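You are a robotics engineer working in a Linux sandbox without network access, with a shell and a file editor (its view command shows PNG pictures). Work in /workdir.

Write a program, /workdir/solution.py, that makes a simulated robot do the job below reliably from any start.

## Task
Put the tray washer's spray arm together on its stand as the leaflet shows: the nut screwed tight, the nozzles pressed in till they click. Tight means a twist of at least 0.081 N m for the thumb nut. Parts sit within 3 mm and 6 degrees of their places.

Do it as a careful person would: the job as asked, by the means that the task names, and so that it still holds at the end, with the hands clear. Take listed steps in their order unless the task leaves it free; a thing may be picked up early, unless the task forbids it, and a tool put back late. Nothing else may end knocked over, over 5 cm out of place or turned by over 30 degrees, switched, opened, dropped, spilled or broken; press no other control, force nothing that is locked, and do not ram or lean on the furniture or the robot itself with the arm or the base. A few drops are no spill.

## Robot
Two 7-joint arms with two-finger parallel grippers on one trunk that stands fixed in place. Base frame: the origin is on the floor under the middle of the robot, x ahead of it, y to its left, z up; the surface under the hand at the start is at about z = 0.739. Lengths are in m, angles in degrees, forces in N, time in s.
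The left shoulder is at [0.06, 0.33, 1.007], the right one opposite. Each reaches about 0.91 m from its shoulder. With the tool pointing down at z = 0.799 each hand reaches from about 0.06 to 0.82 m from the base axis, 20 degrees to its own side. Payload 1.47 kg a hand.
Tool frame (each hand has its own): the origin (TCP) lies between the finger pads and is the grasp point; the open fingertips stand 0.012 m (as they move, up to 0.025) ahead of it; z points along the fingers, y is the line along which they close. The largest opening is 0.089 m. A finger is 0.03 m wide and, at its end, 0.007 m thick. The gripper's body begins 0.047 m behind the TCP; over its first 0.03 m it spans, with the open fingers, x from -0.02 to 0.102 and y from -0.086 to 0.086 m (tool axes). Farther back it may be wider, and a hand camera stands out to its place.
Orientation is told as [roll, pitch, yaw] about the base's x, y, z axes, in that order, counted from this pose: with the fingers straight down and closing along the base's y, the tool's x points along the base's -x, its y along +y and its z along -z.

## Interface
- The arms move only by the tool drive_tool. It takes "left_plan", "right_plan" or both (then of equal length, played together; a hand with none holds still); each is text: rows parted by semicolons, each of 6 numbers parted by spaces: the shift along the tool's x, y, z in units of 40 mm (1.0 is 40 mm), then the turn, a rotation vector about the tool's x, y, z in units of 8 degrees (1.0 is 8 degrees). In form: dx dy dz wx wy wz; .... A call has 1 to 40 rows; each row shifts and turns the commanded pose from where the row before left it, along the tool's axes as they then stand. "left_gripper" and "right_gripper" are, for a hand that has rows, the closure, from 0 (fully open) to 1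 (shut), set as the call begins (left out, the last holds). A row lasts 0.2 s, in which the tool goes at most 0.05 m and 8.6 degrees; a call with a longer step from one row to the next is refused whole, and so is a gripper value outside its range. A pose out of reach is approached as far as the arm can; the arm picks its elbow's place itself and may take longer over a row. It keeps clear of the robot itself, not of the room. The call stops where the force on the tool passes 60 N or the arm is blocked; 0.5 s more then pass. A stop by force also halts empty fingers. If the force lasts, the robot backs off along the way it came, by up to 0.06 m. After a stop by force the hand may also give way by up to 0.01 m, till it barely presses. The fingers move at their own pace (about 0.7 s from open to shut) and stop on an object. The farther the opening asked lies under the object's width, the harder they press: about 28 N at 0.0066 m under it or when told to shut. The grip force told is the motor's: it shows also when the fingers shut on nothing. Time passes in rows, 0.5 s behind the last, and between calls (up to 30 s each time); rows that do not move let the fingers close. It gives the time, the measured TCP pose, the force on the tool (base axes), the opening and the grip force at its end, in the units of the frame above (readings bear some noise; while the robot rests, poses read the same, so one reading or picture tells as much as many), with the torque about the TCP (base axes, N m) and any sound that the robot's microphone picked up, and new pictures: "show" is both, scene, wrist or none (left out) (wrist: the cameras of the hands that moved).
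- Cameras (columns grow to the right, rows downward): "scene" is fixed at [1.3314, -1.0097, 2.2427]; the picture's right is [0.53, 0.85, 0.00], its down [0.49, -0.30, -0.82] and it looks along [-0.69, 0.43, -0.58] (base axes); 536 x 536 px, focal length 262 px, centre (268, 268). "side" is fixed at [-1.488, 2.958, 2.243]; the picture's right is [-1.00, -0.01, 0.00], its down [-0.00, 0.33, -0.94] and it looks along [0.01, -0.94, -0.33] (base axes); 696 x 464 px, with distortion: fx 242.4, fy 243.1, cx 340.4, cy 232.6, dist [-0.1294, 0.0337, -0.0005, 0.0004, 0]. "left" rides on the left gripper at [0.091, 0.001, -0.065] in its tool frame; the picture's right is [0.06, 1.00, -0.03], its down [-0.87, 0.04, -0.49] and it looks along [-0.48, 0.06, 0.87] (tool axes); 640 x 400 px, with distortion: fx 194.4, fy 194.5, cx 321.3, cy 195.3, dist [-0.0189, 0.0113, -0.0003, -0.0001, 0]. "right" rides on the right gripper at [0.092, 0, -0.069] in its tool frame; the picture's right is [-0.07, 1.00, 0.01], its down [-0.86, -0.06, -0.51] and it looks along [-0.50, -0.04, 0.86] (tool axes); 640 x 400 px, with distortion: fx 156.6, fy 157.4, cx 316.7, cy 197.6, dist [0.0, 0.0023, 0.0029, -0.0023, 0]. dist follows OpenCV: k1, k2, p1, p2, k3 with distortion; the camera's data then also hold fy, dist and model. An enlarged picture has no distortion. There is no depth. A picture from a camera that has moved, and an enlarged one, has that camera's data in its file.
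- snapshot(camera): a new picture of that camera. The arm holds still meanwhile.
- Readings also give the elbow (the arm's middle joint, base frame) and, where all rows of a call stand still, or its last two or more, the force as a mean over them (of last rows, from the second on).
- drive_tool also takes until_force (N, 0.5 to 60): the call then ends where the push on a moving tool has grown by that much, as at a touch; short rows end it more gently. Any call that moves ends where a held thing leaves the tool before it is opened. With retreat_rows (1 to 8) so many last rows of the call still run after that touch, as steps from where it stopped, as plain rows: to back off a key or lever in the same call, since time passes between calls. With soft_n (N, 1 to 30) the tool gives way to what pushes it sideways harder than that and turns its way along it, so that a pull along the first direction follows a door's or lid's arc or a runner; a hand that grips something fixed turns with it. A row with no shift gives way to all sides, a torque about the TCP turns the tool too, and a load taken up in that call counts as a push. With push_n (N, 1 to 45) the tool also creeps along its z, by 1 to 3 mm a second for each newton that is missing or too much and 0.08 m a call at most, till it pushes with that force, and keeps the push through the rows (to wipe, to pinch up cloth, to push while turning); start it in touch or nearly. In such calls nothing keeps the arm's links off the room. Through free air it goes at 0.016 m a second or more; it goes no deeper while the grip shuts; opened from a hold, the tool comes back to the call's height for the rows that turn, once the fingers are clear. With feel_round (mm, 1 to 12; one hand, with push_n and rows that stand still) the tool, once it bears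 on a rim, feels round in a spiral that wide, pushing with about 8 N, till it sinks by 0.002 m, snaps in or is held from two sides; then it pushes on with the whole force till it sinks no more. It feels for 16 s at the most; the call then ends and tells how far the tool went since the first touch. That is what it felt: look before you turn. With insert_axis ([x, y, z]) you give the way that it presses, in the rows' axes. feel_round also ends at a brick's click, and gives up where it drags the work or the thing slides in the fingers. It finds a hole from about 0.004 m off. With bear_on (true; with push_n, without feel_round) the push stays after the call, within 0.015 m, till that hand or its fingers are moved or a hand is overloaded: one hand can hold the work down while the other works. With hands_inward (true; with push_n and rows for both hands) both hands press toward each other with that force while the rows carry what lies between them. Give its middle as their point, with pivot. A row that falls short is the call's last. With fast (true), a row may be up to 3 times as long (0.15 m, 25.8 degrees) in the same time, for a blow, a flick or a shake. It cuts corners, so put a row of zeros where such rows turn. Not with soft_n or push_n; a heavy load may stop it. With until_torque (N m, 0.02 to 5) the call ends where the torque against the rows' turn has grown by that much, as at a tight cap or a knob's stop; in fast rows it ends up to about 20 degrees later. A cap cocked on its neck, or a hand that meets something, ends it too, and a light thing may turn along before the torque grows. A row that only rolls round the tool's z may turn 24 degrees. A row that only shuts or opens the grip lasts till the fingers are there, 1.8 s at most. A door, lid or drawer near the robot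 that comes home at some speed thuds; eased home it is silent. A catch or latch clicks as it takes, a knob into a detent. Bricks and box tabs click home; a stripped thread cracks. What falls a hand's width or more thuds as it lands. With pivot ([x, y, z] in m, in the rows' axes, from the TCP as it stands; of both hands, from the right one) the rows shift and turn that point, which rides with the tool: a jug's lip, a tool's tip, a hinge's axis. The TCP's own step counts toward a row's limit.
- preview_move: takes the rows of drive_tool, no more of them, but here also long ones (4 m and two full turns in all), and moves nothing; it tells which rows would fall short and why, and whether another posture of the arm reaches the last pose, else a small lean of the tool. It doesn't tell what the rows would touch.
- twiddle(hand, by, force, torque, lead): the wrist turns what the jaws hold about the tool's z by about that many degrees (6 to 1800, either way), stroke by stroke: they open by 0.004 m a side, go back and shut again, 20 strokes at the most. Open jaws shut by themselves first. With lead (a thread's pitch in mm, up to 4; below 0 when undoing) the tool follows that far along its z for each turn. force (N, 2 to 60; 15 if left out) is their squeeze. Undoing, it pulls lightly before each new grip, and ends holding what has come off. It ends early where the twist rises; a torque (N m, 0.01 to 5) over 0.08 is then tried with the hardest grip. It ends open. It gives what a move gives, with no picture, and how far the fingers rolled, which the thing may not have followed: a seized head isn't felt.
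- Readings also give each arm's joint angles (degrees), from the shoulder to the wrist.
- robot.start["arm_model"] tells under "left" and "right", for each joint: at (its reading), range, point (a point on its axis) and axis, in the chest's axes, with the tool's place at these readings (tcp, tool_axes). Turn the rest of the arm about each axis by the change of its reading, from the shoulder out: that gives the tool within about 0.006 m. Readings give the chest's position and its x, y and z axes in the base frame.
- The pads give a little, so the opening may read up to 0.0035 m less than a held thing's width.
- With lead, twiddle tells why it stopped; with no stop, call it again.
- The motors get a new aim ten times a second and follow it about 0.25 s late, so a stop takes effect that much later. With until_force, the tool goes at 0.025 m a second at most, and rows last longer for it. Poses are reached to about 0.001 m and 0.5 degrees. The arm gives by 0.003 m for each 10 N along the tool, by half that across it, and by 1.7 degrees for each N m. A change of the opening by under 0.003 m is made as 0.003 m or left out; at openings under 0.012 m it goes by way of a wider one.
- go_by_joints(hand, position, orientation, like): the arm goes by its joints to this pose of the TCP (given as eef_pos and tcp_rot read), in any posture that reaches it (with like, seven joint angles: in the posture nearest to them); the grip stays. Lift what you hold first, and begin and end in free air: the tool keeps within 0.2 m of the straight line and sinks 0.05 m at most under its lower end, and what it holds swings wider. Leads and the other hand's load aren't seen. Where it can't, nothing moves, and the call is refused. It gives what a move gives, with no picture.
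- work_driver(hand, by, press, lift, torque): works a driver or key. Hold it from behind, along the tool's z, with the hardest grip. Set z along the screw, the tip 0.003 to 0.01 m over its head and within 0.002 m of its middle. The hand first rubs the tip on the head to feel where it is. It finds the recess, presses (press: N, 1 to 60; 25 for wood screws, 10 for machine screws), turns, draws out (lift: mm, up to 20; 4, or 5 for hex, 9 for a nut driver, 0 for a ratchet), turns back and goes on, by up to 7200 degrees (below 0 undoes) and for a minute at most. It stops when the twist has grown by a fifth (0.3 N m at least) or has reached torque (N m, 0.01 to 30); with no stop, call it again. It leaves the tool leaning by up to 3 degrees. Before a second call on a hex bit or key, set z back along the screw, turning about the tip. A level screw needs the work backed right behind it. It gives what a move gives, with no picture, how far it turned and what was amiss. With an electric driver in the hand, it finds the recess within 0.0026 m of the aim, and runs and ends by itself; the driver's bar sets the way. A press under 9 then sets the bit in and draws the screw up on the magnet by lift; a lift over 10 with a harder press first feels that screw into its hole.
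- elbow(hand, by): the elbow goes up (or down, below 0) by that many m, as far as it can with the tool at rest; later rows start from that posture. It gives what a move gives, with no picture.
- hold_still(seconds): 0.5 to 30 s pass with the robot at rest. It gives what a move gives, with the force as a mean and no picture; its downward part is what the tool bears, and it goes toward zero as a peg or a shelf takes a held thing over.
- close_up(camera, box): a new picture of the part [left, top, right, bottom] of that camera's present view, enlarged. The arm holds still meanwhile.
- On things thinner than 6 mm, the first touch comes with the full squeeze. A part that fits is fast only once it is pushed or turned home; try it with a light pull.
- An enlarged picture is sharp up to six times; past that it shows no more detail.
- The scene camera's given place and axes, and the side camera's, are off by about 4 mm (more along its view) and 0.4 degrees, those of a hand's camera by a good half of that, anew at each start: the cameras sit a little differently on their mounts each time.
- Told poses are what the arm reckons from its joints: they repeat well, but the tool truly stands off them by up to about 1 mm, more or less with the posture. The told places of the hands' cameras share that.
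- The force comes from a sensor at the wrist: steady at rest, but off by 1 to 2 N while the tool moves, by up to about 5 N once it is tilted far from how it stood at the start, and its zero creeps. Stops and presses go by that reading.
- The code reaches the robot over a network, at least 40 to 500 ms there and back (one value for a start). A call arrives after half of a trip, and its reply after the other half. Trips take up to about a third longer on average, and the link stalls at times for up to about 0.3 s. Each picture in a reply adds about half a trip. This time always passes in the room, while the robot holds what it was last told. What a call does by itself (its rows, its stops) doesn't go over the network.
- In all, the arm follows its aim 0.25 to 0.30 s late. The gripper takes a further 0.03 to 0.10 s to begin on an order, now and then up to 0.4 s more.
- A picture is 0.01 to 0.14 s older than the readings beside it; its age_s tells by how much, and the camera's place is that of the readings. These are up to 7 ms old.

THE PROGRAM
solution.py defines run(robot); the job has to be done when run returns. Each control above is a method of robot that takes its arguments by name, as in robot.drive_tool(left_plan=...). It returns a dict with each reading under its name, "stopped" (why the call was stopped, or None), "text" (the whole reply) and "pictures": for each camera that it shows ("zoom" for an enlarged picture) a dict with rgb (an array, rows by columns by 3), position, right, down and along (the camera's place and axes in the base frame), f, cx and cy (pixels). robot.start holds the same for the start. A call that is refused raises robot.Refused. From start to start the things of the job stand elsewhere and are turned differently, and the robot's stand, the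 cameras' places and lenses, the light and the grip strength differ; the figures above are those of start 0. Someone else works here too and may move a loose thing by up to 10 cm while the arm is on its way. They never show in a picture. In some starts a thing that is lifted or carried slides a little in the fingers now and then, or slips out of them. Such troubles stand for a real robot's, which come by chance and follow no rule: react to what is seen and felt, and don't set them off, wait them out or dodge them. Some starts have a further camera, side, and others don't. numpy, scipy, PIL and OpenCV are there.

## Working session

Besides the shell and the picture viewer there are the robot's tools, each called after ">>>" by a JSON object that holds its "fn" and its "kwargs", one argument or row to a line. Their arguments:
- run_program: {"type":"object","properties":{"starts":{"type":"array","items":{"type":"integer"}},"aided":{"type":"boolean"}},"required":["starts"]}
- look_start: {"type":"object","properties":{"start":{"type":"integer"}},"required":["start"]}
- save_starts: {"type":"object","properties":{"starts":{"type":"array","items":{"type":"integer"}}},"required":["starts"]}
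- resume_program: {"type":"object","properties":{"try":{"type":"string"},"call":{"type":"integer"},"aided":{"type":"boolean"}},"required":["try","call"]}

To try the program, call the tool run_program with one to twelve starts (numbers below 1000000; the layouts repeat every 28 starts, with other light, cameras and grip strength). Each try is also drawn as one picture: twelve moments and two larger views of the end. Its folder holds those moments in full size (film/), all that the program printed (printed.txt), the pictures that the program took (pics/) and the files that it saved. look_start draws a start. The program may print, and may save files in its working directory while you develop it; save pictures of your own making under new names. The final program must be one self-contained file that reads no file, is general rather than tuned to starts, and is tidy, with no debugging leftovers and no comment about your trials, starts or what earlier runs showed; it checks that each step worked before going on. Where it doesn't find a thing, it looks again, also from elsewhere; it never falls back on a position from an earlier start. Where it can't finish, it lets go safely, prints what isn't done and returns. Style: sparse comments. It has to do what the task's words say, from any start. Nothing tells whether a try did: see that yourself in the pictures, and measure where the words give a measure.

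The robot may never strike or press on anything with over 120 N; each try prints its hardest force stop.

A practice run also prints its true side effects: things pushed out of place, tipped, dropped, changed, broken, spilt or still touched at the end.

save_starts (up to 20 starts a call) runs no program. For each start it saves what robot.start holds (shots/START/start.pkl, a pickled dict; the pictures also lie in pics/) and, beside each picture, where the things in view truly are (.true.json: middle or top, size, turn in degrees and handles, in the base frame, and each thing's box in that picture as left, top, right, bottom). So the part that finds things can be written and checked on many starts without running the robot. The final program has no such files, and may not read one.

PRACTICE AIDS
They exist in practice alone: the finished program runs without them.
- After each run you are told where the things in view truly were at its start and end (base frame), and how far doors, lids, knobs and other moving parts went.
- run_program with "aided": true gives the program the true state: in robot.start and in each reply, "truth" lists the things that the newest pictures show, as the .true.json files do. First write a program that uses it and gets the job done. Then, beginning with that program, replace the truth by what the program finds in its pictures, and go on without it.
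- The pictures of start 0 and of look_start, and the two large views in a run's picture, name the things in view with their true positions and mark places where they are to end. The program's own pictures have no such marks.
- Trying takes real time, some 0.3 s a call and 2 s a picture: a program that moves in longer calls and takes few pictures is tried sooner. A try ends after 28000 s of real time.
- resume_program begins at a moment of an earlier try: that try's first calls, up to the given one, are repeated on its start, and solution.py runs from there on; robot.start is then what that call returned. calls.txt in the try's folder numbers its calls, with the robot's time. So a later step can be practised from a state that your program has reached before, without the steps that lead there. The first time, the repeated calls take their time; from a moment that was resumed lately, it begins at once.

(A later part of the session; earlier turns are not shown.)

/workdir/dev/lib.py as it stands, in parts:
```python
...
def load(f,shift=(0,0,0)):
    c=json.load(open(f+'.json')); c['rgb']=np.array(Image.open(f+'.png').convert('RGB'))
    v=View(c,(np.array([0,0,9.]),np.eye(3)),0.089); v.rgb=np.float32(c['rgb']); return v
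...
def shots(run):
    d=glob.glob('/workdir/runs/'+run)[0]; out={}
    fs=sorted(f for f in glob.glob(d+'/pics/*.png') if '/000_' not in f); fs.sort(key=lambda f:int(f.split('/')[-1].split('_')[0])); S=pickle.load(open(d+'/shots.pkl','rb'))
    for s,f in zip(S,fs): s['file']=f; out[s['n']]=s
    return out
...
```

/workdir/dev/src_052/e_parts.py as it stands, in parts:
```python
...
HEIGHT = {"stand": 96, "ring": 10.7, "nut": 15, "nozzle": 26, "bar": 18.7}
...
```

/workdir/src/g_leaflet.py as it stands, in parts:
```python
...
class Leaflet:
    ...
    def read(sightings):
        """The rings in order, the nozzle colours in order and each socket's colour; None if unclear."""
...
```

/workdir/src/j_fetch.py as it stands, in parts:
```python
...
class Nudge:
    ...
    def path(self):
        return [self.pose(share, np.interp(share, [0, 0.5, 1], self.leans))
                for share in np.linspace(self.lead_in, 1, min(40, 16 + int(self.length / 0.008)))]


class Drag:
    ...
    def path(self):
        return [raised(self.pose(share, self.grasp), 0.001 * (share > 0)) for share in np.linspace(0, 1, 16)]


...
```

```bash
cd /workdir && cat src/j_fetch.py; cat dev/pz.py dev/ck.py dev/lg.sh
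```

```text
# ---------------------------------------------------------------- picking parts up

TIP_HEIGHT = {"ring": 0.002, "nut": 0.004, "bar": 0.003, "nozzle": 0.0135}
FLANK = {"ring": (1, 10), "nut": (5, 14), "nozzle": (11, 21)}
GRASP_LEANS = (0, -10, -20, -30, -40, -50, 12, 24)
PLAY = 0.014
HOVER = 0.055


def grasp_pose(part, yaw, lean):
    """Leaning fingers take the part near their lower corner."""
    R = tool_axes(yaw, lean)
    x = 0.01 * np.clip(lean / 25, -1, 1)
    tips = part.foot + UP * (TIP_HEIGHT[part.kind] + (0.015 - abs(x)) * np.sin(np.radians(abs(lean))))
    return tips - R @ [x, 0, tip_length(part.width)], R


def astride(bar, along, yaw, lean):
    return grasp_pose(bar.moved(bar.at([along, 0, 0]) - bar.foot), bearing(bar.axes[:, 0]) + yaw, lean)


def corner_pose(corner, yaw, lean):
    """The pose that has the fingertips' lower corner at this point."""
    R = tool_axes(yaw, lean)
    return corner - R @ [0.015 * np.sign(lean), 0, tip_length(0)], R


def upright_lean(held):
    up = held.axes[:, 2]
    return np.degrees(np.arctan2(-up[0], -up[2]))


def set_pose(held, foot, yaw):
    """The pose that stands the held part upright with its foot there."""
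    R = tool_axes(yaw, upright_lean(held))
    return foot - R @ held.foot, R


def rest_pose(held, place, yaw, lean):
    """The pose that rests the held part at this place: as upright as the hand can set it, else at this lean."""
    if abs(held.axes[1, 2]) < 0.15:
        lean = next(angle for angle in wrap(upright_lean(held) + np.array([0, 90, -90, 180])) if -66 < angle < 37)
    R = tool_axes(yaw, lean)
    lowest = min((held.skin() @ R[2]).min(), R[2, 2] * tip_length(held.width) - 0.015 * abs(R[2, 0]) - 0.0015)
    return place - at_height(R @ held.middle, lowest), R


def yaws(part):
    return bearing(part.axes[:, 0]) + (np.array([0, 180]) if part.kind == "bar" else np.arange(0, 360, 15))


def fallen_grasps(part):
    """(Cost, pose) pairs for a part that does not stand; those that cannot stand it up at once cost more."""
    floor, up = part.skin()[:, 2].min(), part.axes[:, 2]
    flank = part.at(grid([0], [0], np.linspace(*FLANK[part.kind], 5)))
    for yaw, lean, ahead, lift in grid(bearing(up) + np.arange(0, 360, 15), (0, -10, -20, -30, -40, -56, -62, 24),
                                       np.arange(-0.0125, 0.015, 0.003), (0.002, 0.007, 0.012)):
        R = tool_axes(yaw, lean)
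        tips = at_height(part.middle + heading(yaw) * ahead, floor + lift + 0.015 * abs(R[2, 0]))
        endways = abs(R[:, 1] @ up)
        x, _, z = (((flank if endways < 0.1 else part.middle) - tips) @ R).T
        cover = np.minimum(0.015 - np.abs(x), -z).max()
        if cover > 0.003:
            pose = (tips - R[:, 2] * tip_length(part.width), R)
            held = part.carried(pose, ORIGIN)
            rested = held.carried(ORIGIN, rest_pose(held, ORIGIN[0], 0, lean))
            yield (3 * ramp(cover, 0.008, 0.003) + 3 * (0.1 < endways < 0.99) + 9 * (1 - rested.axes[2, 2])
                   + 3 * rested.skin()[:, 2].min() / MM), pose


class Nudge:
    """Swinging one end of a bar that lies too far out nearer, with the shut fingers hooked behind it."""

    HOOK_HEIGHT = 0.01

    def __init__(self, hand, bar, along, degrees):
        self.hand, self.bar, self.along, self.degrees = hand, bar, along, degrees
        self.far_side = np.sign(bar.axes[:, 1] @ (bar.foot - hand.arm.shoulder))
        self.length = np.radians(degrees) * (abs(along) + 150) * MM
        self.lead_in = -0.008 / self.length
        self.opening, self.leans = 0, None

    def bar_at(self, share):
        end = np.sign(self.along)
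        return self.bar.moved(rotation=turn(UP, -end * self.far_side * self.degrees * share),
                              about=self.bar.at([-150 * end, 0, 0]))

    def pose(self, share, lean):
        bar = self.bar_at(share)
        point, out = bar.at([self.along, 0, 0]), bar.axes[:, 1] * self.far_side
        askew = np.radians(np.clip(wrap(bearing(point - self.hand.arm.shoulder) - bearing(out)), -50, 50))
        overhang = (bar.height - self.HOOK_HEIGHT) * np.tan(np.radians(-lean)) * np.cos(askew)
        corner = point + UP * self.HOOK_HEIGHT + out * (bar.width / 2 + overhang + 0.008 * abs(np.sin(askew)))
        return corner_pose(corner, bearing(out) + np.degrees(askew) + 180, lean)

    def plan(self, obstacles, table):
        def easiest(share):
            return cheapest([(-lean / 15, lean) for lean in range(-10, -61, -5)], lambda lean: self.hand.strain(
                [raised(self.pose(share, lean), by) for by in (0, HOVER)], obstacles, table, 0))

        costs, self.leans = zip(easiest(self.lead_in), easiest(0.5), easiest(1))
        return max(costs)

    def path(self):
        return [self.pose(share, np.interp(share, [0, 0.5, 1], self.leans))
                for share in np.linspace(self.lead_in, 1, min(40, 16 + int(self.length / 0.008)))]


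class Drag:
    """Sliding a bar whose middle cannot be gripped over the table, held near one end."""

    def __init__(self, hand, bar, way, length):
        self.hand, self.bar, self.way, self.length = hand, bar, way, length
        self.opening, self.grasp = bar.width + PLAY, None

    def bar_at(self, share):
        return self.bar.moved(self.bar.axes @ heading(self.way) * self.length * share)

    def pose(self, share, grasp):
        return astride(self.bar_at(share), *grasp)

    def plan(self, obstacles, table):
        def strain(grasp):
            poses = [raised(self.pose(share, grasp), by) for by in (0, HOVER) for share in (0, 1, 0.5)]
            return self.hand.strain(poses, obstacles, table, self.opening)

        grasps = grid((-140, -95, -50, 50, 95, 140), (0, 180), (0, -15, -30, -45))
        cost, self.grasp = cheapest([(abs(along) / 100 - lean / 15, (along, yaw, lean)) for along, yaw, lean in grasps],
                                    strain)
        return cost

    def path(self):
        return [raised(self.pose(share, self.grasp), 0.001 * (share > 0)) for share in np.linspace(0, 1, 16)]


class Fetcher(Bench):
    def entry(self, seat):
        """How far over its seat a part begins to go in."""
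        return STEM * MM * self.scale if seat.kind == "nozzle" else self.stand.top[2] - seat.foot[2]

    def over(self, seat, pose):
        """The pose from which to look at a seat: a leaning hand stands aside, so that its load does not hide it."""
        p, R = raised(pose, self.entry(seat) + 0.024)
        return p - at_height(R[:, 2], 0) * 0.04 * (R[2, 0] > 0), R

    def choose_setting(self, hand, held, seats):
        """The easiest (cost, (seat, pose)) among (cost, seat) for the held part."""
        nozzle = held.kind == "nozzle"
        obstacles = self.obstacles(*[part for part in [self.stand] + self.mounted if not nozzle or part.kind == "bar"])
        options = []
        for cost, seat in seats:
            for yaw in yaws(seat):
                pose = set_pose(held, seat.foot, yaw)
                options.append((cost + hand.effort(pose) / 2 + self.misgiving(hand, pose), (seat, pose)))
        return cheapest(options, lambda option: hand.strain(
            [self.over(*option), option[1]], obstacles, self.table, held.width + PLAY, held))

    def grasp_strain(self, hand, part, pose, obstacles):
        hover = raised(pose, HOVER)
        return (self.misgiving(hand, pose) + 6 * self.screened(hand, hover, part.middle)
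                + hand.strain([pose, hover], obstacles, self.table, part.span(pose) + PLAY))

    def choose_grasp(self, part, seats, obstacles, settings):
        """The easiest (cost, (hand, pose)) that also lets the hand set a standing part on one of its seats."""
        def strain(option):
            hand, pose = option
            cost, lean = self.grasp_strain(hand, part, pose, obstacles), round(pose[1][2, 0], 2)
            if cost == np.inf or not part.upright:
                return cost
            if (hand, lean) not in settings:
                settings[hand, lean] = self.choose_setting(hand, part.carried(pose, ORIGIN), seats)[0]
            return cost + settings[hand, lean]

        grasps = [(max(-lean / 7, lean ** 2 / 90), grasp_pose(part, yaw, lean))
                  for yaw in yaws(part) for lean in GRASP_LEANS] if part.upright else fallen_grasps(part)
        return cheapest([(cost + hand.effort(pose) / 2, (hand, pose)) for cost, pose in grasps for hand in self.hands],
                        strain)

    def fetch(self, name, seats):
        """Finds a loose part for one of seats(), stands it up if need be and lifts it; gives the hand that holds it."""
        searches = 0
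        for _ in range(24):
            for hand in self.hands:
                if hand.held:
                    return hand
            parts = [part for part in self.lying(name) if part.foot[2] > self.table + 0.04] or self.lying(name)
            if not parts:
                if searches == 3:
                    raise Missing(f"the {self.lying_at(name, UP)} was not found")
                self.search(name, searches)
                searches += 1
                continue
            self.uncover()
            settings = {}
            (cost, choice), part = min(((self.choose_grasp(part, seats(), self.obstacles(part), settings), part)
                                        for part in parts), key=lambda pair: pair[0][0])
            slide = part.kind == "bar" and self.plan_slide(part, seats(), cost, settings)
            if slide:
                self.draw_in(slide)
            elif choice:
                self.take(part, *choice)
            elif self.really_there(part):
                if self.berth < 0.001:
                    raise Trouble(f"no hand can take the {part}")
                self.berth -= BERTH / 3
        raise Trouble(f"the {self.lying_at(name, UP)} could not be picked up")

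    def search(self, name, variant):
        for hand in self.hands:
            hand.grip(WIDEST)
        views = [self.unblocked(view, None, self.mounted) for view in self.survey(variant)]
        self.mistaken = []
        for _ in range(3):
            self.take_stock(views, Area(), [name])
            self.uncover()
            guesses = self.lying(name) * (name != "bar")
            self.loose = [part for part in self.loose if part not in guesses]
            self.mistaken += guesses
            for guess in guesses:
                with suppress(Trouble):
                    self.note_loose(self.examine(guess))
            if self.lying(name):
                break
        self.mistaken = []

    def really_there(self, part):
        try:
            hand = self.go_and_look(part.top)
        except Trouble:
            self.mistaken.append(part)
            self.loose.remove(part)
            return False
        return bool(self.confirm(hand, part))

    def take(self, part, hand, pose):
        hand.grip(part.span(pose) + PLAY)
        self.bring(hand, raised(pose, HOVER))
        seen = self.confirm(hand, part)
        if seen:
            turned = seen.axes @ part.axes.T
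            self.close_on(hand, seen, (seen.middle + turned @ (pose[0] - part.middle), turned @ pose[1]))
            if not seen.upright:
                self.check_grip(hand)
                self.put_down(hand)

    def close_on(self, hand, part, pose):
        hand.settle(raised(pose, 0.03), 0.001)
        if hand.shift(pose[0] - hand.pose[0], 0.004, until_force=6)["stopped"]:
            hand.shift(UP * 0.002)
        if hand.pose[0][2] < pose[0][2] + 0.005:
            hand.grip(0)
        if not -0.008 < hand.opening - part.span(pose) < 0.002:
            hand.grip(part.span(pose) + PLAY)
            hand.shift(UP * HOVER)
            if self.failed:
                self.loose.remove(part)
                self.note_loose(part.kind != "bar" and self.examine(part))
            raise Trouble(f"the fingers missed the {part}")
        p, R = hand.pose
        self.loose.remove(part)
        self.vacated.append(part)
        hand.hold(part.moved(R[:, 1] * ((p - part.middle) @ R[:, 1]),
                             turn(UP, wrap(tool_yaw((p, R)) - bearing(part.axes[:, 0]), 180) * part.upright)))
        hand.shift(UP * HOVER, 0.008)

    def check_grip(self, hand):
        """Measures how the part sits in the fingers, where it may have slid."""
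        p, R = hand.pose
        part, pads = hand.holding(), p + R[:, 2] * 0.017
        near = part.at(grid([-60, 110], [-25, 25], [20]) * [np.sign(part.axes[:, 0] @ R[:, 0]), 1, 1])
        view = hand.look(near if part.kind == "bar" else part.skin(9))
        fits = [fit_part([view], part, [R[:, 0] * reach, R[:, 1] * 0.001, R[:, 2] * reach], turns, about=pads)
                for reach, turns in ((0.003, []), (0.008, [R[:, 1] * 0.25]))]
        seen, quality = fits[fits[1][1] > fits[0][1] + 0.04]
        if quality > 0.25:
            hand.hold(seen)

    def plan_slide(self, bar, seats, cost_now, settings):
        """A nudge or drag that makes the bar easier to take than it is now, or None."""
        def remoteness(moved):
            return 60 * max(0.0, min(norm((moved.foot - hand.arm.shoulder)[:2]) for hand in self.hands) - 0.7)

        def strain(slide):
            gap = min(part_gap(slide.bar_at(t), obstacles) for t in (0.25, 0.5, 0.75, 1, 1.1))
            cost = np.inf if gap < least_gap else slide.plan(obstacles, self.table) + 3 * ramp(gap, 0.03, 0)
            if cost == np.inf:
                return cost
            moved = slide.bar_at(1)
            return cost + min(self.choose_grasp(moved, seats, obstacles, settings)[0], 12 + remoteness(moved))

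        if cost_now < 4:
            return None
        obstacles = self.obstacles(bar)
        least_gap = min(0.003, part_gap(bar, obstacles) - 0.001)
        nudges = [(degrees / 30 + cost, Nudge(hand, bar, end * along, degrees)) for hand in self.hands
                  for end, degrees in grid((-1, 1), (8, 15, 22, 30, 38, 46))
                  for along, cost in ((55, 1.1), (100, 0.6), (140, 0.4), (158, 3))]
        drags = [(2 + 5 * length, Drag(hand, bar, way, length)) for hand in self.hands
                 for way in range(0, 360, 30) for length in (0.03, 0.06, 0.1, 0.15)]
        cost, slide = cheapest(nudges + drags, strain)
        return slide if cost < cost_now + 1 else None

    def draw_in(self, slide):
        hand = slide.hand
        hand.grip(slide.opening)
        self.bring(hand, raised(slide.path()[0], HOVER))
        slide.bar = self.confirm(hand, slide.bar)
        if slide.bar:
            path = slide.path()
            hand.settle(raised(path[0], 0.025), 0.002)
            blocked = hand.shift(path[0][0] - hand.pose[0], 0.004, until_force=6)["stopped"]
            if not blocked:
                hand.grip(0)
                blocked = hand.drive(hand.rows(path[1:]), until_force=12)["stopped"]
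                hand.grip(slide.opening)
            hand.shift(UP * HOVER)
            self.loose[self.loose.index(slide.bar)] = expected = slide.bar_at(0 if blocked else 1)
            self.confirm(hand, expected)
            if blocked:
                raise Trouble("the bar could not be drawn nearer")

    def awkwardness(self, bar):
        """A cost for the bar pointing so on its stand: for the room it leaves, the parts it covers and its reach."""
        def reach(point):
            nozzle = Part("red", point, self.scale)
            return cheapest([(-lean / 10, grasp_pose(nozzle, yaw, lean))
                             for yaw in range(0, 360, 30) for lean in (0, -10, -20, -30, -40)],
                            lambda pose: hand.strain([pose], fixed, self.table, 0.03))[0]

        waiting = [part for part in self.loose if part.kind != "bar" and part.foot[2] < bar.foot[2]]
        nozzles = [part.foot for part in waiting if part.kind == "nozzle"] or [self.stand.foot]
        hand = min(self.hands, key=lambda hand: norm(np.median(nozzles, 0) - hand.arm.shoulder))
        fixed = self.obstacles(self.stand, *self.mounted, *self.loose)
        gap = part_gap(bar, fixed)
        if gap <= 0:
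            return np.inf
        shade = part_gap(bar, balls([at_height(part.middle, bar.middle[2]) for part in waiting], 0.0))
        return (4 * ramp(gap, 0.05, 0) + 8 * ramp(shade, 0.07, 0.02) + 8 * (shade < 0.02)
                + min(8, max(reach(bar.at([x, 0, STEM])) for x in SOCKETS[::5])))

    def plan_bar_turn(self, bar, cost_of):
        """A hand, its pose astride the mounted bar and a turn that lowers this cost by much; or None."""
        def strain(option):
            hand, pose, degrees = option
            path = [swung(pose, bar.foot, angle) for angle in np.linspace(degrees, 0, 4)]
            return (hand.strain([pose, raised(pose, HOVER)], at_rest, self.table, bar.width + PLAY)
                    + hand.strain([raised(path[0], HOVER)] + path, fixed, self.table, bar.width + PLAY)) / 2

        now, options = cost_of(bar), []
        for sense in (-1, 1) if now > 4 else ():
            for degrees in sense * np.arange(10, 91, 10):
                cost = cost_of(bar.moved(rotation=turn(UP, degrees))) + abs(degrees) / 60
                if cost == np.inf:
                    break
                for hand, (along, yaw, lean) in itertools.product(
                        self.hands, grid((-119, -72, 72, 119), (0, 180), (0, -15, -30)) if cost < now - 4 else []):
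                    pose = astride(bar, along, yaw, lean)
                    options.append((cost + hand.effort(pose) / 4 - lean / 30 + self.misgiving(hand, pose),
                                    (hand, pose, degrees)))
        at_rest, fixed = self.obstacles(bar), self.obstacles(self.stand, *self.mounted)
        return cheapest(options, strain)[1]

    def uncover(self):
        """Turns the mounted bar off loose parts that lie under it, or back into easy reach."""
        if len(self.mounted) > 1:
            self.turn_bar(self.awkwardness)

    def turn_bar(self, cost_of):
        plan = self.plan_bar_turn(self.on_stand("bar"), cost_of)
        if not plan:
            return
        (hand, pose, degrees), bar = plan, self.on_stand("bar")
        hand.grip(bar.width + PLAY)
        self.bring(hand, raised(pose, HOVER))
        seen = self.sight_bar(hand, bar)
        if not seen or angle_between(seen.axes[:, 0], bar.axes[:, 0]) > 10:
            self.find_bar()
            return
        pose = swung(pose, bar.foot, bearing(seen.axes[:, 0] @ bar.axes))
        hand.settle(raised(pose, 0.04), 0.002)
        if not hand.shift(pose[0] - hand.pose[0], 0.004, until_force=4)["stopped"]:
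            hand.swing(bar.foot, degrees + 4 * np.sign(degrees), 2.5, until_force=4)
        hand.shift(UP * HOVER)
        self.note_bar(seen.moved(rotation=turn(UP, tool_yaw(hand.pose) - tool_yaw(pose))))
        self.find_bar(hand)

    def let_go(self, hand, rise):
        hand.grip(hand.opening + PLAY)
        hand.shift(UP * rise, 0.015)

    def table_places(self):
        """Points that are surely on the table, since they lie between things that stand or stood on it."""
        known = [self.stand.foot, *self.leaflet.at([[0, 1], [1, 1]])]
        for part in self.vacated + self.loose:
            known += list(part.at(grid([-150, 150] if part.kind == "bar" else [0], [0], [0])))
        middles = [at_height(a + b, 0) / 2 for a, b in itertools.combinations_with_replacement(known, 2)]
        return np.unique(np.round(np.array(middles) / 0.06), axis=0) * 0.06 + UP * self.table

    def put_down(self, hand):
        """Rests the held part on the table where it is easy to take again."""
        def strain(pose):
            cost = hand.strain([pose, raised(pose, HOVER)], obstacles, self.table, hand.opening + PLAY, hand.held)
            rested = hand.held.carried(ORIGIN, pose)
            if cost == np.inf or abs(rested.axes[2, 2]) > 0.5:
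                return cost
            retake = corner_pose(at_height(rested.middle, self.table + 0.002), bearing(rested.axes[:, 2]), -60)
            return cost + min(12, *[self.grasp_strain(other, rested, retake, obstacles) for other in self.hands])

        obstacles = self.obstacles()
        poses = [rest_pose(hand.held, place, yaw, -np.degrees(np.arcsin(hand.pose[1][2, 0])))
                 for place in self.table_places() for yaw in range(0, 360, 30)]
        _, pose = cheapest([(hand.effort(pose) + 3 * ramp(norm(pose[0] - hand.arm.shoulder), 0.65, 0.85), pose)
                            for pose in poses], strain)
        if pose is None:
            raise Trouble(f"there is no place to put the {hand.held} down")
        self.bring(hand, raised(pose, HOVER))
        hand.settle(raised(pose, 0.008), 0.002)
        hand.shift(-UP * 0.016, 0.001, until_force=3)
        rested = hand.held.carried(ORIGIN, pose)
        self.let_go(hand, HOVER)
        self.note_loose(rested if rested.kind == "bar" else self.examine(rested))
import re,sys
for run in sys.argv[1:]:
    t=open(f'/workdir/runs/{run}/log.txt').read(); print(run)
    for blk in t.split('> press_in')[1:]:
        line=blk.split('\n')[0].split()[1]
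        for b in blk.split('> press ')[1:]:
            hd=b.split('\n')[0]; b,rest=b.split('= press')[:2] if '= press' in b else (b,' x'); tp=None; fm=0; w=0; ev=''
            for m in re.finditer(r'#(\d+) t(\d+).* F\[\S+ \S+ (\S+)\] w(\S+)(.*)',b):
                if tp is None: n=m[1]
                elif int(m[2])-tp>=2: w+=1
                tp=int(m[2]); fm=max(fm,float(m[3]))
                if 'stopped' in m[5]: ev+='!'
                if 'snap' in m[5]: ev+='*'; break
            g=re.search(r'y(\S+) l(\S+)\)',hd)
            line+=f" | #{n} {hd[0]}{'T' if hd.endswith(('49','59')) else 'g'} y{g[1]} l{g[2]} F{fm:.0f} w{w}{ev} s{rest.split()[0]}"
        print(' ',line)
exec(open('/workdir/dev/lib.py').read())
import os
for d in sorted(glob.glob('/workdir/runs/'+sys.argv[1])):
    if not os.path.exists(d+'/shots.pkl'): continue
    S={s['n']:s for s in pickle.load(open(d+'/shots.pkl','rb'))}; t=open(d+'/log.txt').read(); out=[]
    for blk in t.split('> push_home ')[1:]:
        name,sock=blk.split()[:2]; blk=blk.split('= push_home')[0]
        if '= press' not in blk: continue
        n=int(re.search(r'#(\d+) close_up',blk)[1]); m=np.array(re.search(r'> press .*\) \[(.*?)\]',blk)[1].split(),float)
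        ts=S[n]['truth'].get(name+' nozzle')
        if not ts: continue
        T=min(ts,key=lambda t:norm(m-t['centre'])); b=blk.split('> press ')[1].split('= press')[0]
        tt=[int(x) for x in re.findall(r'#\d+ t(\d+)',b.split('snap')[0])]; w=int((np.diff(tt)>=2).sum())
        out.append('%s:t%d/w%d%s'%(sock.split('.')[0],T['tilt'],w,'' if 'snap' in b else 'X'))
    print(os.path.basename(d)[:3],d.split('start')[1],*out)
#!/bin/sh
# lg.sh RUN from to [width]
awk -v a=$2 -v b=$3 'match($0,/^ *#[0-9]+/){n=substr($1,2)+0} n>=a && n<=b' /workdir/runs/$1/log.txt | sed -e 's/^ *//' -e 's/ t[0-9]* drive / /' -e 's/stopped in row \([0-9]*\): \(.\{20\}\).*/stop\1 \2/' -e 's/ y0.0 t0.0//' -e 's/stops so far[^|]*//' | cut -c1-${4:-170}
```

```bash
cd /workdir && ls -d runs/*start85 && python3 dev/pz.py 061_start85 061_start101 061_start60 061_start100 && python3 dev/ck.py '061_*' && sh dev/lg.sh 061_start85 0 64 200; cat dev/trace.py | head -100
```

```text
runs/053_start85
runs/054_start85
runs/055_start85
runs/056_start85
runs/061_start85
061_start85
  -47.7 | #250 lg y131 l-10 F19 w1 s0.00761 | #274 lg y146 l-10 F22 w1* s0.00906
  47.7
  47.7
  47.7
  47.7 | #376 rg y-81 l-10 F21 w1 s0.00612
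  47.7 | #427 lg y131 l0 F19 w1 s0.00665 | #449 lg y132 l0 F22 w1* s0.00811
  -95.4
  -95.4 | #499 rg y-136 l-10 F17 w0* s0.00937
  95.4
  95.4
  95.4 | #574 rg y-77 l-10 F20 w1 s0.00566
  95.4 | #604 rg y148 l-10 F22 w1* s0.00907
  -143
  -143
  -143 | #686 rg y180 l-20 F20 w1 s0.0071 | #719 rg y-166 l-20 F20 w0 s0.00188
  -143
  -143
  -143 | #801 rg y-167 l0 F22 w0 s0.00274
  -143 | #846 rg y-47 l0 F22 w0 s0.00293
  -143 | #889 rg y148 l0 F22 w0 s0.00324
061_start101
  -47.7 | #235 lg y50 l0 F21 w1 s0.0117 | #262 lg y50 l0 F20 w4* s0.0139
  47.7 | #298 lg y-147 l-10 F22 w1 s0.00925 | #325 lg y-177 l-10 F21 w7 s0.0105
  47.7 | #365 lg y99 l0 F20 w3* s0.0138
  -95.4 | #398 lg y72 l0 F22 w1 s0.00922 | #427 rg y-153 l0 F21 w3* s0.0137
  95.4 | #463 lg y-138 l-10 F22 w2 s0.00941 | #491 lg y177 l-10 F21 w3* s0.0133
  -143 | #529 lg y-139 l0 F22 w3 s0.00962 | #564 rg y-154 l0 F22 w2* s0.0141
  143 | #606 lg y-154 l-10 F20 w2 s0.00974 | #641 lg y161 l-10 F20 w4* s0.0136
061_start60
  -47.7 | #221 lg y-140 l-0 F18 w2 s0.0109 | #246 lg y-140 l0 F20 w3* s0.0116
  47.7 | #284 lg y-142 l0 F20 w2 s0.0144 | #311 lg y-142 l0 F20 w1* s0.0118
  -95.4 | #343 lg y-139 l-0 F19 w1 s0.0113 | #369 lg y-139 l0 F21 w2* s0.0114
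  95.4 | #406 lg y-155 l-10 F19 w1 s0.0146 | #435 lg y160 l-10 F19 w10 s0.00878
  95.4 | #484 lg y-112 l0 F20 w6* s0.0118
  -143 | #532 lg y134 l-20 F18 w2 s0.0124 | #566 rg y-166 l0 F20 w4* s0.0121
  143 | #608 lg y104 l0 F19 w1 s0.0148 | #641 lg y103 l0 F22 w4* s0.0118
061_start100
  -47.7 | #270 lg y150 l-20 F19 w1* s0.014
  47.7 | #307 lg y121 l-10 F20 w2 s0.0112 | #333 lg y121 l0 F22 w1* s0.0132
  -95.4 | #370 rg y-147 l-20 F19 w0* s0.0131
  95.4 | #408 rg y-147 l-20 F22 w2 s0.0102 | #439 lg y153 l0 F19 w2* s0.0134
  -143 | #474 rg y-161 l-20 F22 w1 s0.0111 | #511 rg y-161 l-30 F20 w8 s0.0113
  -143 | #576 rg y-156 l0 F21 w3* s0.0142
  143 | #622 lg y-126 l-10 F21 w2 s0.012 | #657 lg y-171 l-10 F21 w3* s0.0145
061 100 47:t5/w1 95:t1/w2 -143:t5/w8X -143:t3/w3 143:t3/w3
061 101 -47:t1/w4 47:t1/w7X 47:t5/w3 -95:t1/w3 95:t1/w3 -143:t2/w2 143:t1/w4
061 60 -47:t4/w3 47:t1/w1 -95:t4/w2 95:t8/w10X 95:t9/w6 -143:t11/w4 143:t5/w4
061 84 47:t2/w1 -95:t0/w1 95:t1/w3 -143:t1/w2 143:t0/w2
061 85 -47:t5/w1 47:t4/w1 -143:t4/w0X -143:t3/w0X -143:t3/w0X -143:t5/w0X
061 87 -47:t1/w3 47:t2/w2 95:t3/w2 143:t2/w3
> explore 
#1 l gripper=0 p[444.9 127.9 1030.9] r[0 0 0] F[0 0.1 0.3] w88.8 T0.0 
#2 l  p[444.7 128.1 1149.3] r[0 0 0] F[-0.4 0.2 -0.8] w88.8 T-0.01 
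#3 r gripper=0 p[367.1 -135.9 1123.9] r[0 0 0] F[0.1 -0.1 0] w88.8 T0.0 
#4 r  p[366.9 -135.1 1149.5] r[0 0 0] F[0.1 0 -0.3] w88.8 T0.01 
> survey 0
#5 t5 go_by l  p[500.6 230.1 1149.8] r[-0 10 5] F[0.1 0.5 0.3] w88.8 T0.01 
#6 l gripper=0.438 p[500.4 230.3 1149.9] r[-0 10 5] F[0.1 0 0.1] w50.0 T0.0 
#7 close_up l
#8 l gripper=0 p[500.4 230.3 1149.9] r[-0 10 5] F[0 0.1 0.1] w88.8 T0.0 
#9 snapshot l
#10 t10 go_by l  p[499.6 229.8 1149.5] r[0 -20 5] F[-0.4 -0.4 0] w88.8 T0.02 
#11 snapshot l
#12 close_up l
#13 t14 go_by l  p[500 229.3 1150.2] r[-0 -10 180] F[0 0.1 -0.1] w88.8 T0.0 
#14 snapshot l
#15 t16 go_by l  p[500.3 230.6 1150.6] r[0 -10 -120] F[0.3 0.1 0.3] w88.8 T-0.01 
#16 snapshot l
#17 t18 go_by r  p[500.6 -229.8 1150] r[-0 10 -5] F[-0.4 0.2 -0.1] w88.8 T0.01 
#18 r gripper=0.438 p[500.5 -230.6 1150] r[-0 10 -5] F[-0.4 0.2 0.1] w50.0 T0.01 
#19 close_up r
#20 r gripper=0 p[500.5 -230.5 1150] r[-0 10 -5] F[-0.4 0.3 0] w88.8 T0.01 
#21 snapshot r
#22 t22 go_by r  p[500 -230.4 1150.3] r[-0 -20 -5] F[0 -0.7 0.1] w88.8 T0.03 
#23 snapshot r
#24 close_up r
#25 t26 go_by r  p[500.4 -230.4 1150.4] r[0 -10 -180] F[-0.4 0.3 0.1] w88.8 T0.01 
#26 snapshot r
#27 t28 go_by r  p[500.3 -230.1 1149.6] r[0 -10 120] F[0 0 0.3] w88.8 T0.0 
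#28 snapshot r
= survey (10) 
fit <stand [679.8 52.9 787.1] err[0.8 1.9 -1.9] tt0> q0.52 s1.0492
> measure_stand 
#29 t33 go_by r  p[520.1 -550.5 1120.4] r[-0 -0 155] F[0 -0.1 0.3] w88.8 T0.0 
#30 t34 go_by l  p[624.5 76.9 1021.7] r[-0 -0 -140] F[-0.4 0.1 -0.1] w88.8 T-0.01 
#31 close_up l
#32 t36 go_by l  p[680.3 52.9 893.6] r[-0 -0 -140] F[0.4 -0.2 -0.4] w88.8 T-0.01 
#33 close_up l
fit <stand [679 49.1 788.9] err[-0 -1.9 -0.1] tt0> q0.54 
fit <stand [678.4 51.1 786.3] err[-0.6 0.1 -2.7] tt0> q0.57 
fit <stand [679 49.2 788.8] err[-0 -1.8 -0.2] tt0> q0.55 
fit <stand [678.4 51.2 786.3] err[-0.6 0.2 -2.7] tt0> q0.59 
> take_stock (10) . .
> read_leaflet 
#34 t40 go_by l  p[519.8 550.5 1119.9] r[0 0 -155] F[0.2 0 0] w88.8 T-0.02 
#35 t43 go_by r  p[673.5 46.6 1092.8] r[-0 -35 -8] F[-0.2 -0.9 -0.2] w88.8 T0.07 
#36 close_up r
= read_leaflet ((black, yellow), (blue, red), (red, blue, blue, blue, blue, red)) 
> thread black False
> fetch black .
> take <black [767 -119 738.8] err[1 -1 -5.2] tt0> right ([766.6 -118.9 762.2] y-15 l12)
#37 r gripper=0.461 p[673.7 46.1 1092.6] r[-0 -35 -8] F[-0.2 -0.8 -0.2] w48.1 T0.07 
#38 t46 go_by r  p[766.1 -118.8 817.6] r[-0 -12 -15] F[-0.2 -0.7 -0.2] w48.1 T0.02 
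> confirm right <black [767 -119 738.8] err[1 -1 -5.2] tt0>
#39 close_up r
fit <black [769.1 -119.8 738.8] err[3.1 -1.8 -5.2] tt0> q0.51 
fit <black [769.1 -119.9 738.8] err[3.1 -1.9 -5.2] tt0> q0.51 
= confirm <black [769.1 -119.9 738.8] err[3.1 -1.9 -5.2] tt0> 
> close_on right <black [769.1 -119.9 738.8] err[3.1 -1.9 -5.2] tt0> ([768.7 -119.7 762.2] y-15 l12)
#40 r  p[769.2 -120.2 791.6] r[0 -12 -15] F[0.1 -0.5 0.2] w48.1 T0.01 
#41 r until_force=6 p[769.2 -119 765.4] r[0 -12 -15] F[-1.3 -0.5 4.4] w48.5 T-0.03 
#42 r gripper=1 p[769.7 -119.6 766.5] r[0 -12 -15] F[0.1 -1.2 5.9] w0.0 T0.02 
#43 r gripper=0.461 p[769.7 -119.8 766] r[0 -12 -15] F[0 -0.5 0.1] w48.5 T0.01 
#44 r  p[769.1 -119.3 817.2] r[0 -12 -15] F[0.1 -0.4 0.1] w48.5 T0.01 
!! close_on Trouble('the fingers missed the black ring')
> back_off 
> thread black True
> fetch black .
> take <black [769.1 -119.9 738.8] err[3.1 -1.9 -5.2] tt0> right ([768.7 -119.7 762.2] y-15 l12)
#45 r gripper=0.461 p[769.1 -119.4 817] r[0 -12 -15] F[0.1 -0.6 0] w48.5 T0.02 
#46 t55 go_by r  p[769 -119.6 817] r[0 -12 -15] F[-0.2 -0.3 0.1] w48.5 T0.02 
> confirm right <black [769.1 -119.9 738.8] err[3.1 -1.9 -5.2] tt0>
#47 close_up r
fit <black [779.4 -123.2 738.8]> q0.04 
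> look_round right <black [769.1 -119.9 738.8]>
#48 snapshot r
> take_stock (.) . (black)
> take <black [751.1 -45.9 738.8] err[6.1 -3.9 -5.2] tt0> right ([750.7 -45.7 762.2] y-15 l12)
#49 r gripper=0.461 p[769 -120.2 817.2] r[0 -12 -15] F[0.2 -0.4 0.1] w48.5 T0.01 
#50 t58 go_by r  p[750.6 -45.9 817.2] r[0 -12 -15] F[0.1 -0.4 -0.1] w48.5 T0.02 
> confirm right <black [751.1 -45.9 738.8] err[6.1 -3.9 -5.2] tt0>
#51 close_up r
fit <black [748 -40.1 738.8] err[3 1.9 -5.2] tt0> q0.42 
fit <black [748.2 -40.1 738.8] err[3.2 1.9 -5.2] tt0> q0.42 
= confirm <black [748.2 -40.1 738.8] err[3.2 1.9 -5.2] tt0> 
> close_on right <black [748.2 -40.1 738.8] err[3.2 1.9 -5.2] tt0> ([747.8 -40 762.2] y-15 l12)
#52 r  p[747.9 -39.6 792.3] r[0 -12 -15] F[0.3 -0.5 0.2] w48.5 T0.02 
#53 r until_force=6 p[748.1 -41.8 766.2] r[0 -12 -15] F[3.9 -0.6 -1.3] w48.5 T-0.11 stop8 the force on the too
#54 r  p[747.8 -41.8 768.2] r[0 -12 -15] F[1.9 -1.9 -1] w48.1 T-0.05 
#55 r gripper=0.461 p[748.1 -40.9 769.5] r[0 -12 -15] F[1.7 -0.8 -1] w48.1 T-0.05 
#56 r  p[747.4 -39.8 824.8] r[-0 -12 -15] F[0.4 -0.7 0] w48.5 T0.01 
> examine <black [748.2 -40.1 738.8] err[3.2 1.9 -5.2] tt0>
> go_and_look [0.7482 -0.0401 0.7518] ()
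#57 t65 go_by r  p[746.9 -39.5 844.5] r[-0 -12 -15] F[0 -0.4 0.1] w48.5 T0.01 
#58 t68 go_by r  p[748 -40.5 844.9] r[0 15 -140] F[0.5 -0.3 0.2] w48.5 T0.02 
#59 t69 go_by r  p[748.3 -39.7 837] r[0 15 -140] F[0.4 -0.5 0.4] w48.5 T0.03 
= go_and_look right 
#60 close_up r
> go_and_look [0.7482 -0.0401 0.7518] ([0.7996 0.0061 0.9286])
#61 t71 go_by r  p[679.3 -27.9 837] r[0 0 -100] F[0 0 -0.1] w48.5 T0.01 
= go_and_look right 
#62 close_up r
fit <black [744.8 -41.3 745.4] y-0.0 t2.1 err[-0.2 0.7 1.4] tt0> q0.54 
fit <black [744.8 -41.4 745.4] y-0.0 t2.0 err[-0.2 0.6 1.4] tt0> q0.53 
fit <black [744.6 -41.5 744.9] y-0.0 t178.6 err[-0.4 0.5 0.9] tt0> q0.53 
fit <black [744.6 -41.5 744.9] y-0.0 t178.5 err[-0.4 0.5 0.9] tt0> q0.52 
= examine <black [744.8 -41.2 745.7] err[-0.2 0.8 1.7] tt0> 
!! close_on Trouble('the fingers missed the black ring')
> back_off 
> thread black True
> fetch black .
> take <black [744.8 -41.2 745.7] err[-0.2 0.8 1.7] tt0> left ([744.2 -40.5 770.2] y135 l-20)
#63 l gripper=0.461 p[520.1 550.1 1120] r[0 0 -155] F[0 -0.1 -0.1] w48.5 T-0.01 
#64 t78 go_by r  p[521.3 -548.8 1120] r[0 0 155] F[0.2 0 0.2] w48.5 T0.01 


# dev trace
import time as _time, traceback as _tb, pickle as _pk
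_log = open('log.txt', 'w'); _depth = [0]; _J = []; _truth = {}; _n = [0]; _shots = []
_NM = {'yellow': 'yellow bearing ring', 'black': 'black bearing ring', 'green': 'thumb nut', 'red': 'red nozzle', 'blue': 'blue nozzle', 'bar': 'spray arm', 'stand': 'spindle stand'}
def _f(v, k=1000, d=1): return '[' + ' '.join('%g' % round(float(x) * k, d) for x in v) + ']'
def _show(o):
    if isinstance(o, Part):
        s = f'<{o.name} {_f(o.middle)} y{bearing(o.axes[:,0]):.1f} t{angle_between(o.axes[:,2],UP):.1f}'
        ts = _truth.get(_NM[o.name])
        if ts:
            t = min(ts, key=lambda t: norm(o.middle - t['centre']))
            if norm(o.middle - t['centre']) < .012: s += f" err{_f(o.middle - t['centre'])} tt{t.get('tilt')}"
        return s + '>'
    if isinstance(o, Hand): return o.name
    if isinstance(o, Drag): return f'drag {o.hand.name} {o.way} {o.length} {np.array(o.grasp)} -> {_show(o.bar_at(1)) if o.bar else 0}'
    if isinstance(o, Nudge): return f'{o.hand.name} {o.along} {o.degrees} {o.leans} -> {_show(o.bar_at(1)) if o.bar else 0}'
    if isinstance(o, tuple) and len(o) == 2 and isinstance(o[1], np.ndarray) and o[1].shape == (3, 3):
        y = tool_yaw(o); return f'({_f(o[0])} y{y:.0f} l{np.degrees(np.arctan2(o[1][:,2]@heading(y),-o[1][2,2])):.0f})'
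    if isinstance(o, (list, tuple)): return '(' + ', '.join(map(_show, o[:7])) + ')' if len(o) < 3 or isinstance(o[0],(str,list,Hand)) else f'({len(o)})'
    if isinstance(o, (float, np.floating)): return '%.3g' % o
    if isinstance(o, np.ndarray): return _f(o, 1, 4) if o.size < 5 and o.ndim == 1 else '.'
    if isinstance(o, (str, int, bool, np.integer, np.bool_)) or o is None: return str(o)
    return '.'
def _w(*a): print(' ' * _depth[0] + ' '.join(map(str, a)), file=_log, flush=True)
_states = {}
def _plain(o):
    if isinstance(o, (Part, Leaflet)): return (type(o).__name__, dict(vars(o)))
    return [_plain(x) for x in o] if isinstance(o, list) else o
def _state():
    J = _J[0]
    _states[_n[0]] = dict({k: _plain(getattr(J, k)) for k in 'stand leaflet clutter berth loose mounted vacated mistaken table scale'.split()},
        state={k: v for k, v in J.rig.state.items() if k not in ('pictures', 'truth')}, held=[_plain(h.held) for h in J.hands], mounts=[vars(h.mount) for h in J.hands])
def _wrap(owner, name, short=False):
    fn = owner[name] if isinstance(owner, dict) else getattr(owner, name, None)
    if fn is None: return
    def g(*a, **k):
        args = ' '.join(_show(x) for x in a[1:])
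        if not short: _w('>', name, args)
        _depth[0] += 1; t0 = _time.process_time()
        try: r = fn(*a, **k)
        except Exception as e:
            _depth[0] -= 1
            if not getattr(e, 'told', 0): _w('!!', name, repr(e)); e.told = 1; print('#%d'%_n[0], e); _state()
            raise
        _depth[0] -= 1; dt = _time.process_time() - t0
        if r is not None or short: _w('=', name, _show(r), '(cpu %.0f)' % dt if dt > 3 else '')
        return r
    if isinstance(owner, dict): owner[name] = g
    else: setattr(owner, name, g)
_call = Rig.call
def _traced(self, control, **k):
    _n[0] += 1
    try: r = _call(self, control, **k)
    except Trouble as e: _w('REFUSED', e, {a: np.round(v, 3).tolist() for a, v in k.items() if isinstance(v, list)}, self.state[k.get('hand', 'left') + '_joint angles']); raise
    if r.get('pictures'):
        _truth.clear()
        for t in r.get('truth') or []: _truth.setdefault(t['name'], []).append(t)
    h = k.get('hand') or k.get('camera') or ('left' if 'left_plan' in k else 'right'); S = self.state
    opt = ' '.join(f'{a.replace(h+"_","")}={_show(v)}' for a, v in k.items() if a not in ('hand', 'camera', 'position', 'orientation', 'like', 'box') and 'plan' not in a)
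    extra = ' | '.join(l.replace(' (right hand)','').replace(' (left hand)','')[:130] for l in r['text'].split('\n') if not l.startswith(('left_', 'right_', 'chest', 'time_s', 'head', 'truth', 'left joints', 'right joints')) and not r.get('pictures'))
    if r.get('pictures'): _w(f'#{_n[0]} {control} {h[0]}')
    else: _w(f"#{_n[0]} t{S['time_s']:.0f} {control[:5]} {h[0]} {opt} p{_f(S[h+'_eef_pos'])} r{_f(S[h+'_tcp_rot'],1,0)} F{_f(S[h+'_contact_force'],1)} w{S[h+'_width']*1e3:.1f} T{S[h+'_ft_torque'][2]}", extra)
    return r
Rig.call = _traced
_view = Hand.view
def _keep(self, picture):
    v = _view(self, picture)
    _shots.append(dict(n=_n[0], hand=self.name, pose=v.pose, opening=v.opening, truth=dict(_truth), table=_J[0].table, scale=_J[0].scale,
                       pic={**{a: b for a, b in picture.items() if a != 'rgb'}, 'position': v.origin, 'right': v.axes[0], 'down': v.axes[1], 'along': v.axes[2]}, fits=[]))
    return v
Hand.view = _keep
_fit_part = fit_part
def fit_part(*a, **k):
    p, q = _fit_part(*a, **k); _shots[-1]['fits'].append((p.name, p.foot, p.scale, p.axes, q))
    if len(_shots[-1]['fits']) < 5: _w('fit', _show(p), 'q%.2f' % q, 's%.4f' % p.scale if k.get('growth') else '')
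    return p, q
_init = Bench.__init__
def _init2(self, robot): _init(self, robot); _J.append(self)
Bench.__init__ = _init2
_skip = {'slant', 'uncover', 'turn_bar', 'over', 'note_loose', 'screened', 'awkwardness', 'look_closely', 'in_holder', 'lying', 'grasp_strain', 'table_places', 'travel', 'plan_touch', 'other', 'obstacles', 'unblocked', 'lying_at', 'yaws', 'bar', 'entry', 'spindle_seat', 'park', 'bring', 'best_pose', 'choose_setting', 'choose_grasp', 'assemble', 'socket_seat', 'on_stand', 'misgiving', 'in_sight', 'steps', 'persist', 'note_stand', 'note_bar', 'centred', 'sight_stand', 'let_go', 'sight', 'bar_seats'}
for _c in (Bench, Fetcher, Job):
    for _m, _v in list(vars(_c).items()):
        if callable(_v) and not _m.startswith('_') and _m not in _skip: _wrap(_c, _m)
_run = run
def run(robot):
    try: _run(robot)
    except Exception: _w(_tb.format_exc(-3,False)[-700:]); print('EXC', _tb.format_exc().strip().split('\n')[-1])
    _w('mount', [_f(h.mount_error * [1e3, 1e3, 1e3, 1], 1, 2) for h in _J[0].hands])
    _pk.dump(_states, open('states.pkl', 'wb')); _pk.dump(_shots, open('shots.pkl', 'wb'))
```

```bash
cd /workdir && cat dev/lib.py | head -40; cat > dev/tz.py <<'E'
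exec(open('/workdir/dev/lib.py').read())
import os
out=[]
for d in sorted(glob.glob('/workdir/runs/0[4-9]*')):
    if not os.path.exists(d+'/shots.pkl'): continue
    t=open(d+'/log.txt').read()
    if not t.startswith('> explore') or 'read_leaflet' not in t: continue
    S=pickle.load(open(d+'/shots.pkl','rb')); T=[s['truth']['spindle stand'][0] for s in S if 'spindle stand' in s['truth']]
    if not T: continue
    T=T[0]; h=T['size'][2]; z=T['centre'][2]-h/2
    out.append('%s:%.1f/%.3f'%(os.path.basename(d).replace('_start','.')[1:],(S[-1]['table']-z)*1e3,S[-1]['scale']/(h/HEIGHT['stand']*1e3)))
print(*out)
E
python3 dev/tz.py; sh dev/lg.sh 053_start85 28 34 200; grep mount runs/053_start85/log.txt runs/061_start85/log.txt | tail -2
```

```text
import glob,pickle,re,sys,time
for _f in sorted(glob.glob('/workdir/src/*.py')): exec(compile(open(_f).read(),_f,'exec'))
from PIL import Image
np.set_printoptions(precision=4,suppress=True,linewidth=160)
def tool_of(read,h):
    return np.array(read[h+'_eef_pos']),Rotation.from_euler('xyz',read[h+'_tcp_rot'],degrees=True).as_matrix()@TOOL_DOWN,read[h+'_width']
SURV={int(re.search(r'start(\d+)',f).group(1)):f for f in sorted(glob.glob('/workdir/runs/01[34]*/survey.pkl'))}
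def survey(n):
    D=pickle.load(open(SURV[n],'rb')); V={}
    for p in D['pics']:
        if p['cam'] in('scene','side'): continue
        h=p['cam'] if p['cam']!='zoom' else p['tag'][4:]
        t=tool_of(p['read'],h); v=View(p['pic'],t[:2],t[2]); v.rgb=np.float32(p['pic']['rgb']); v.hand=h; v.read=p['read']; V[(p['tag'] if p['cam']!='zoom' else p['tag'][:4])+h[0].upper()]=v
    T={}
    for t in D['truth']: T.setdefault(t['name'],[]).append(t)
    return V,T,D
def mont(ims,cols,name='/workdir/pics/a.png',scale=1):
    ims=[Image.fromarray(np.clip(i,0,255).astype(np.uint8)) for i in ims]
    ims=[i.resize((int(i.width*scale),int(i.height*scale)),Image.LANCZOS) for i in ims]
    w=max(i.width for i in ims);h=max(i.height for i in ims)
    M=Image.new('RGB',(w*cols,h*((len(ims)+cols-1)//cols)))
    for k,i in enumerate(ims): M.paste(i,(k%cols*w,k//cols*h))
    M.save(name)
def label(im,t):
    im=np.ascontiguousarray(np.clip(im,0,255).astype(np.uint8)); cv2.putText(im,str(t),(3,16),0,0.55,(255,0,255),2); return im
import json
def load(f,shift=(0,0,0)):
    c=json.load(open(f+'.json')); c['rgb']=np.array(Image.open(f+'.png').convert('RGB'))
    v=View(c,(np.array([0,0,9.]),np.eye(3)),0.089); v.rgb=np.float32(c['rgb']); return v
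def draw(v,*outs,gain=1.3,k=1):
    im=np.ascontiguousarray(np.clip(v.rgb*gain,0,255).astype(np.uint8)); im=cv2.resize(im,None,fx=k,fy=k)
    for o in outs:
        if isinstance(o,Part): o=o.outline(v)
        for u in v.project(o[0])[np.broadcast_to(o[2],len(o[0]))]:
            if abs(u).max()<2000: cv2.circle(im,tuple(np.round(((u+.5)*k-.5)*16).astype(int)),20,(255,0,255),-1,cv2.LINE_AA,4)
    return im
CAL=sorted(glob.glob('/workdir/runs/01[56]*/calib.pkl'))
def calib(f):
    D=pickle.load(open(f,'rb')); out=[]
    for p in D['pics']:
41.1:-0.5/0.998 41.10:-0.2/0.997 41.14:-0.9/0.998 41.27:-0.1/0.992 41.3:-0.2/0.992 41.39:0.4/0.993 41.7:1.1/0.990 41.8:-0.2/0.993 46.56:-0.5/0.998 46.57:-0.3/1.001 46.59:-1.0/0.998 46.60:1.1/0.996 46.62:-0.8/0.996 46.63:-0.5/0.995 46.64:-0.6/0.989 46.66:0.6/0.992 46.67:0.0/0.993 46.70:0.5/0.991 46.72:-1.0/0.999 50.60:0.2/0.996 50.73:-0.7/1.001 50.74:1.1/0.995 50.75:-0.2/0.993 50.77:0.7/0.998 50.78:1.1/0.990 50.80:1.5/0.997 50.81:1.6/0.992 50.96:-1.6/1.003 51.62:0.5/0.992 51.63:0.1/0.993 51.75:-0.1/0.996 51.77:0.9/0.997 51.80:1.7/0.995 51.83:-0.2/0.995 53.100:-0.8/0.999 53.101:0.3/1.002 53.102:0.0/0.998 53.106:0.7/0.992 53.84:-0.0/1.002 53.85:1.3/0.994 53.87:-0.8/0.994 53.88:-0.5/0.999 53.92:1.7/0.991 53.94:0.1/0.992 53.95:-0.3/0.991 53.98:-0.6/0.998 61.100:0.1/0.997 61.101:1.4/0.997 61.60:-1.0/1.003 61.84:-0.2/1.002 61.85:-5.4/1.010 61.87:-1.8/0.997
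#28 snapshot r
= survey (10) 
fit <stand [679.6 52.8 787.3] err[0.6 1.8 -1.7] tt0> q0.52 s1.0478
> measure_stand 
#29 t33 go_by r  p[519.7 -550.4 1120.4] r[0 -0 155] F[0 -0.1 0] w88.8 T0.0 
#30 t35 go_by l  p[624.9 78.2 1023.6] r[-0 -0 -140] F[0 0.2 -0.2] w88.8 T-0.01 
#31 close_up l
#32 t36 go_by l  p[679.2 53.8 892.9] r[-0 -0 -140] F[0.2 0.3 -0.1] w88.8 T-0.01 
#33 close_up l
fit <stand [679.3 49.9 789.3] err[0.3 -1.1 0.3] tt0> q0.55 
fit <stand [679.9 50.5 789.6] err[0.9 -0.5 0.6] tt0> q0.56 
fit <stand [679.3 49.9 789.3] err[0.3 -1.1 0.3] tt0> q0.57 
fit <stand [679.9 50.6 789.7] err[0.9 -0.4 0.7] tt0> q0.58 
> take_stock (10) . .
> read_leaflet 
#34 t41 go_by l  p[520.8 549.5 1119.2] r[0 -0 -155] F[-0.1 -0.2 -0.3] w88.8 T0.0 
runs/061_start85/log.txt:  #220 t360 drive l until_torque=0.08 p[677.4 50.8 850.9] r[0 -0 -136] F[0.7 1.5 0.1] w29.6 T-0.08 stopped in row 11: the torque grew by the amount asked; the commanded pose is now the measured one
runs/061_start85/log.txt:mount ['[2.39 0.92 -6.79 -0.25]', '[0.47 -0.73 -3.07 0.32]']
```

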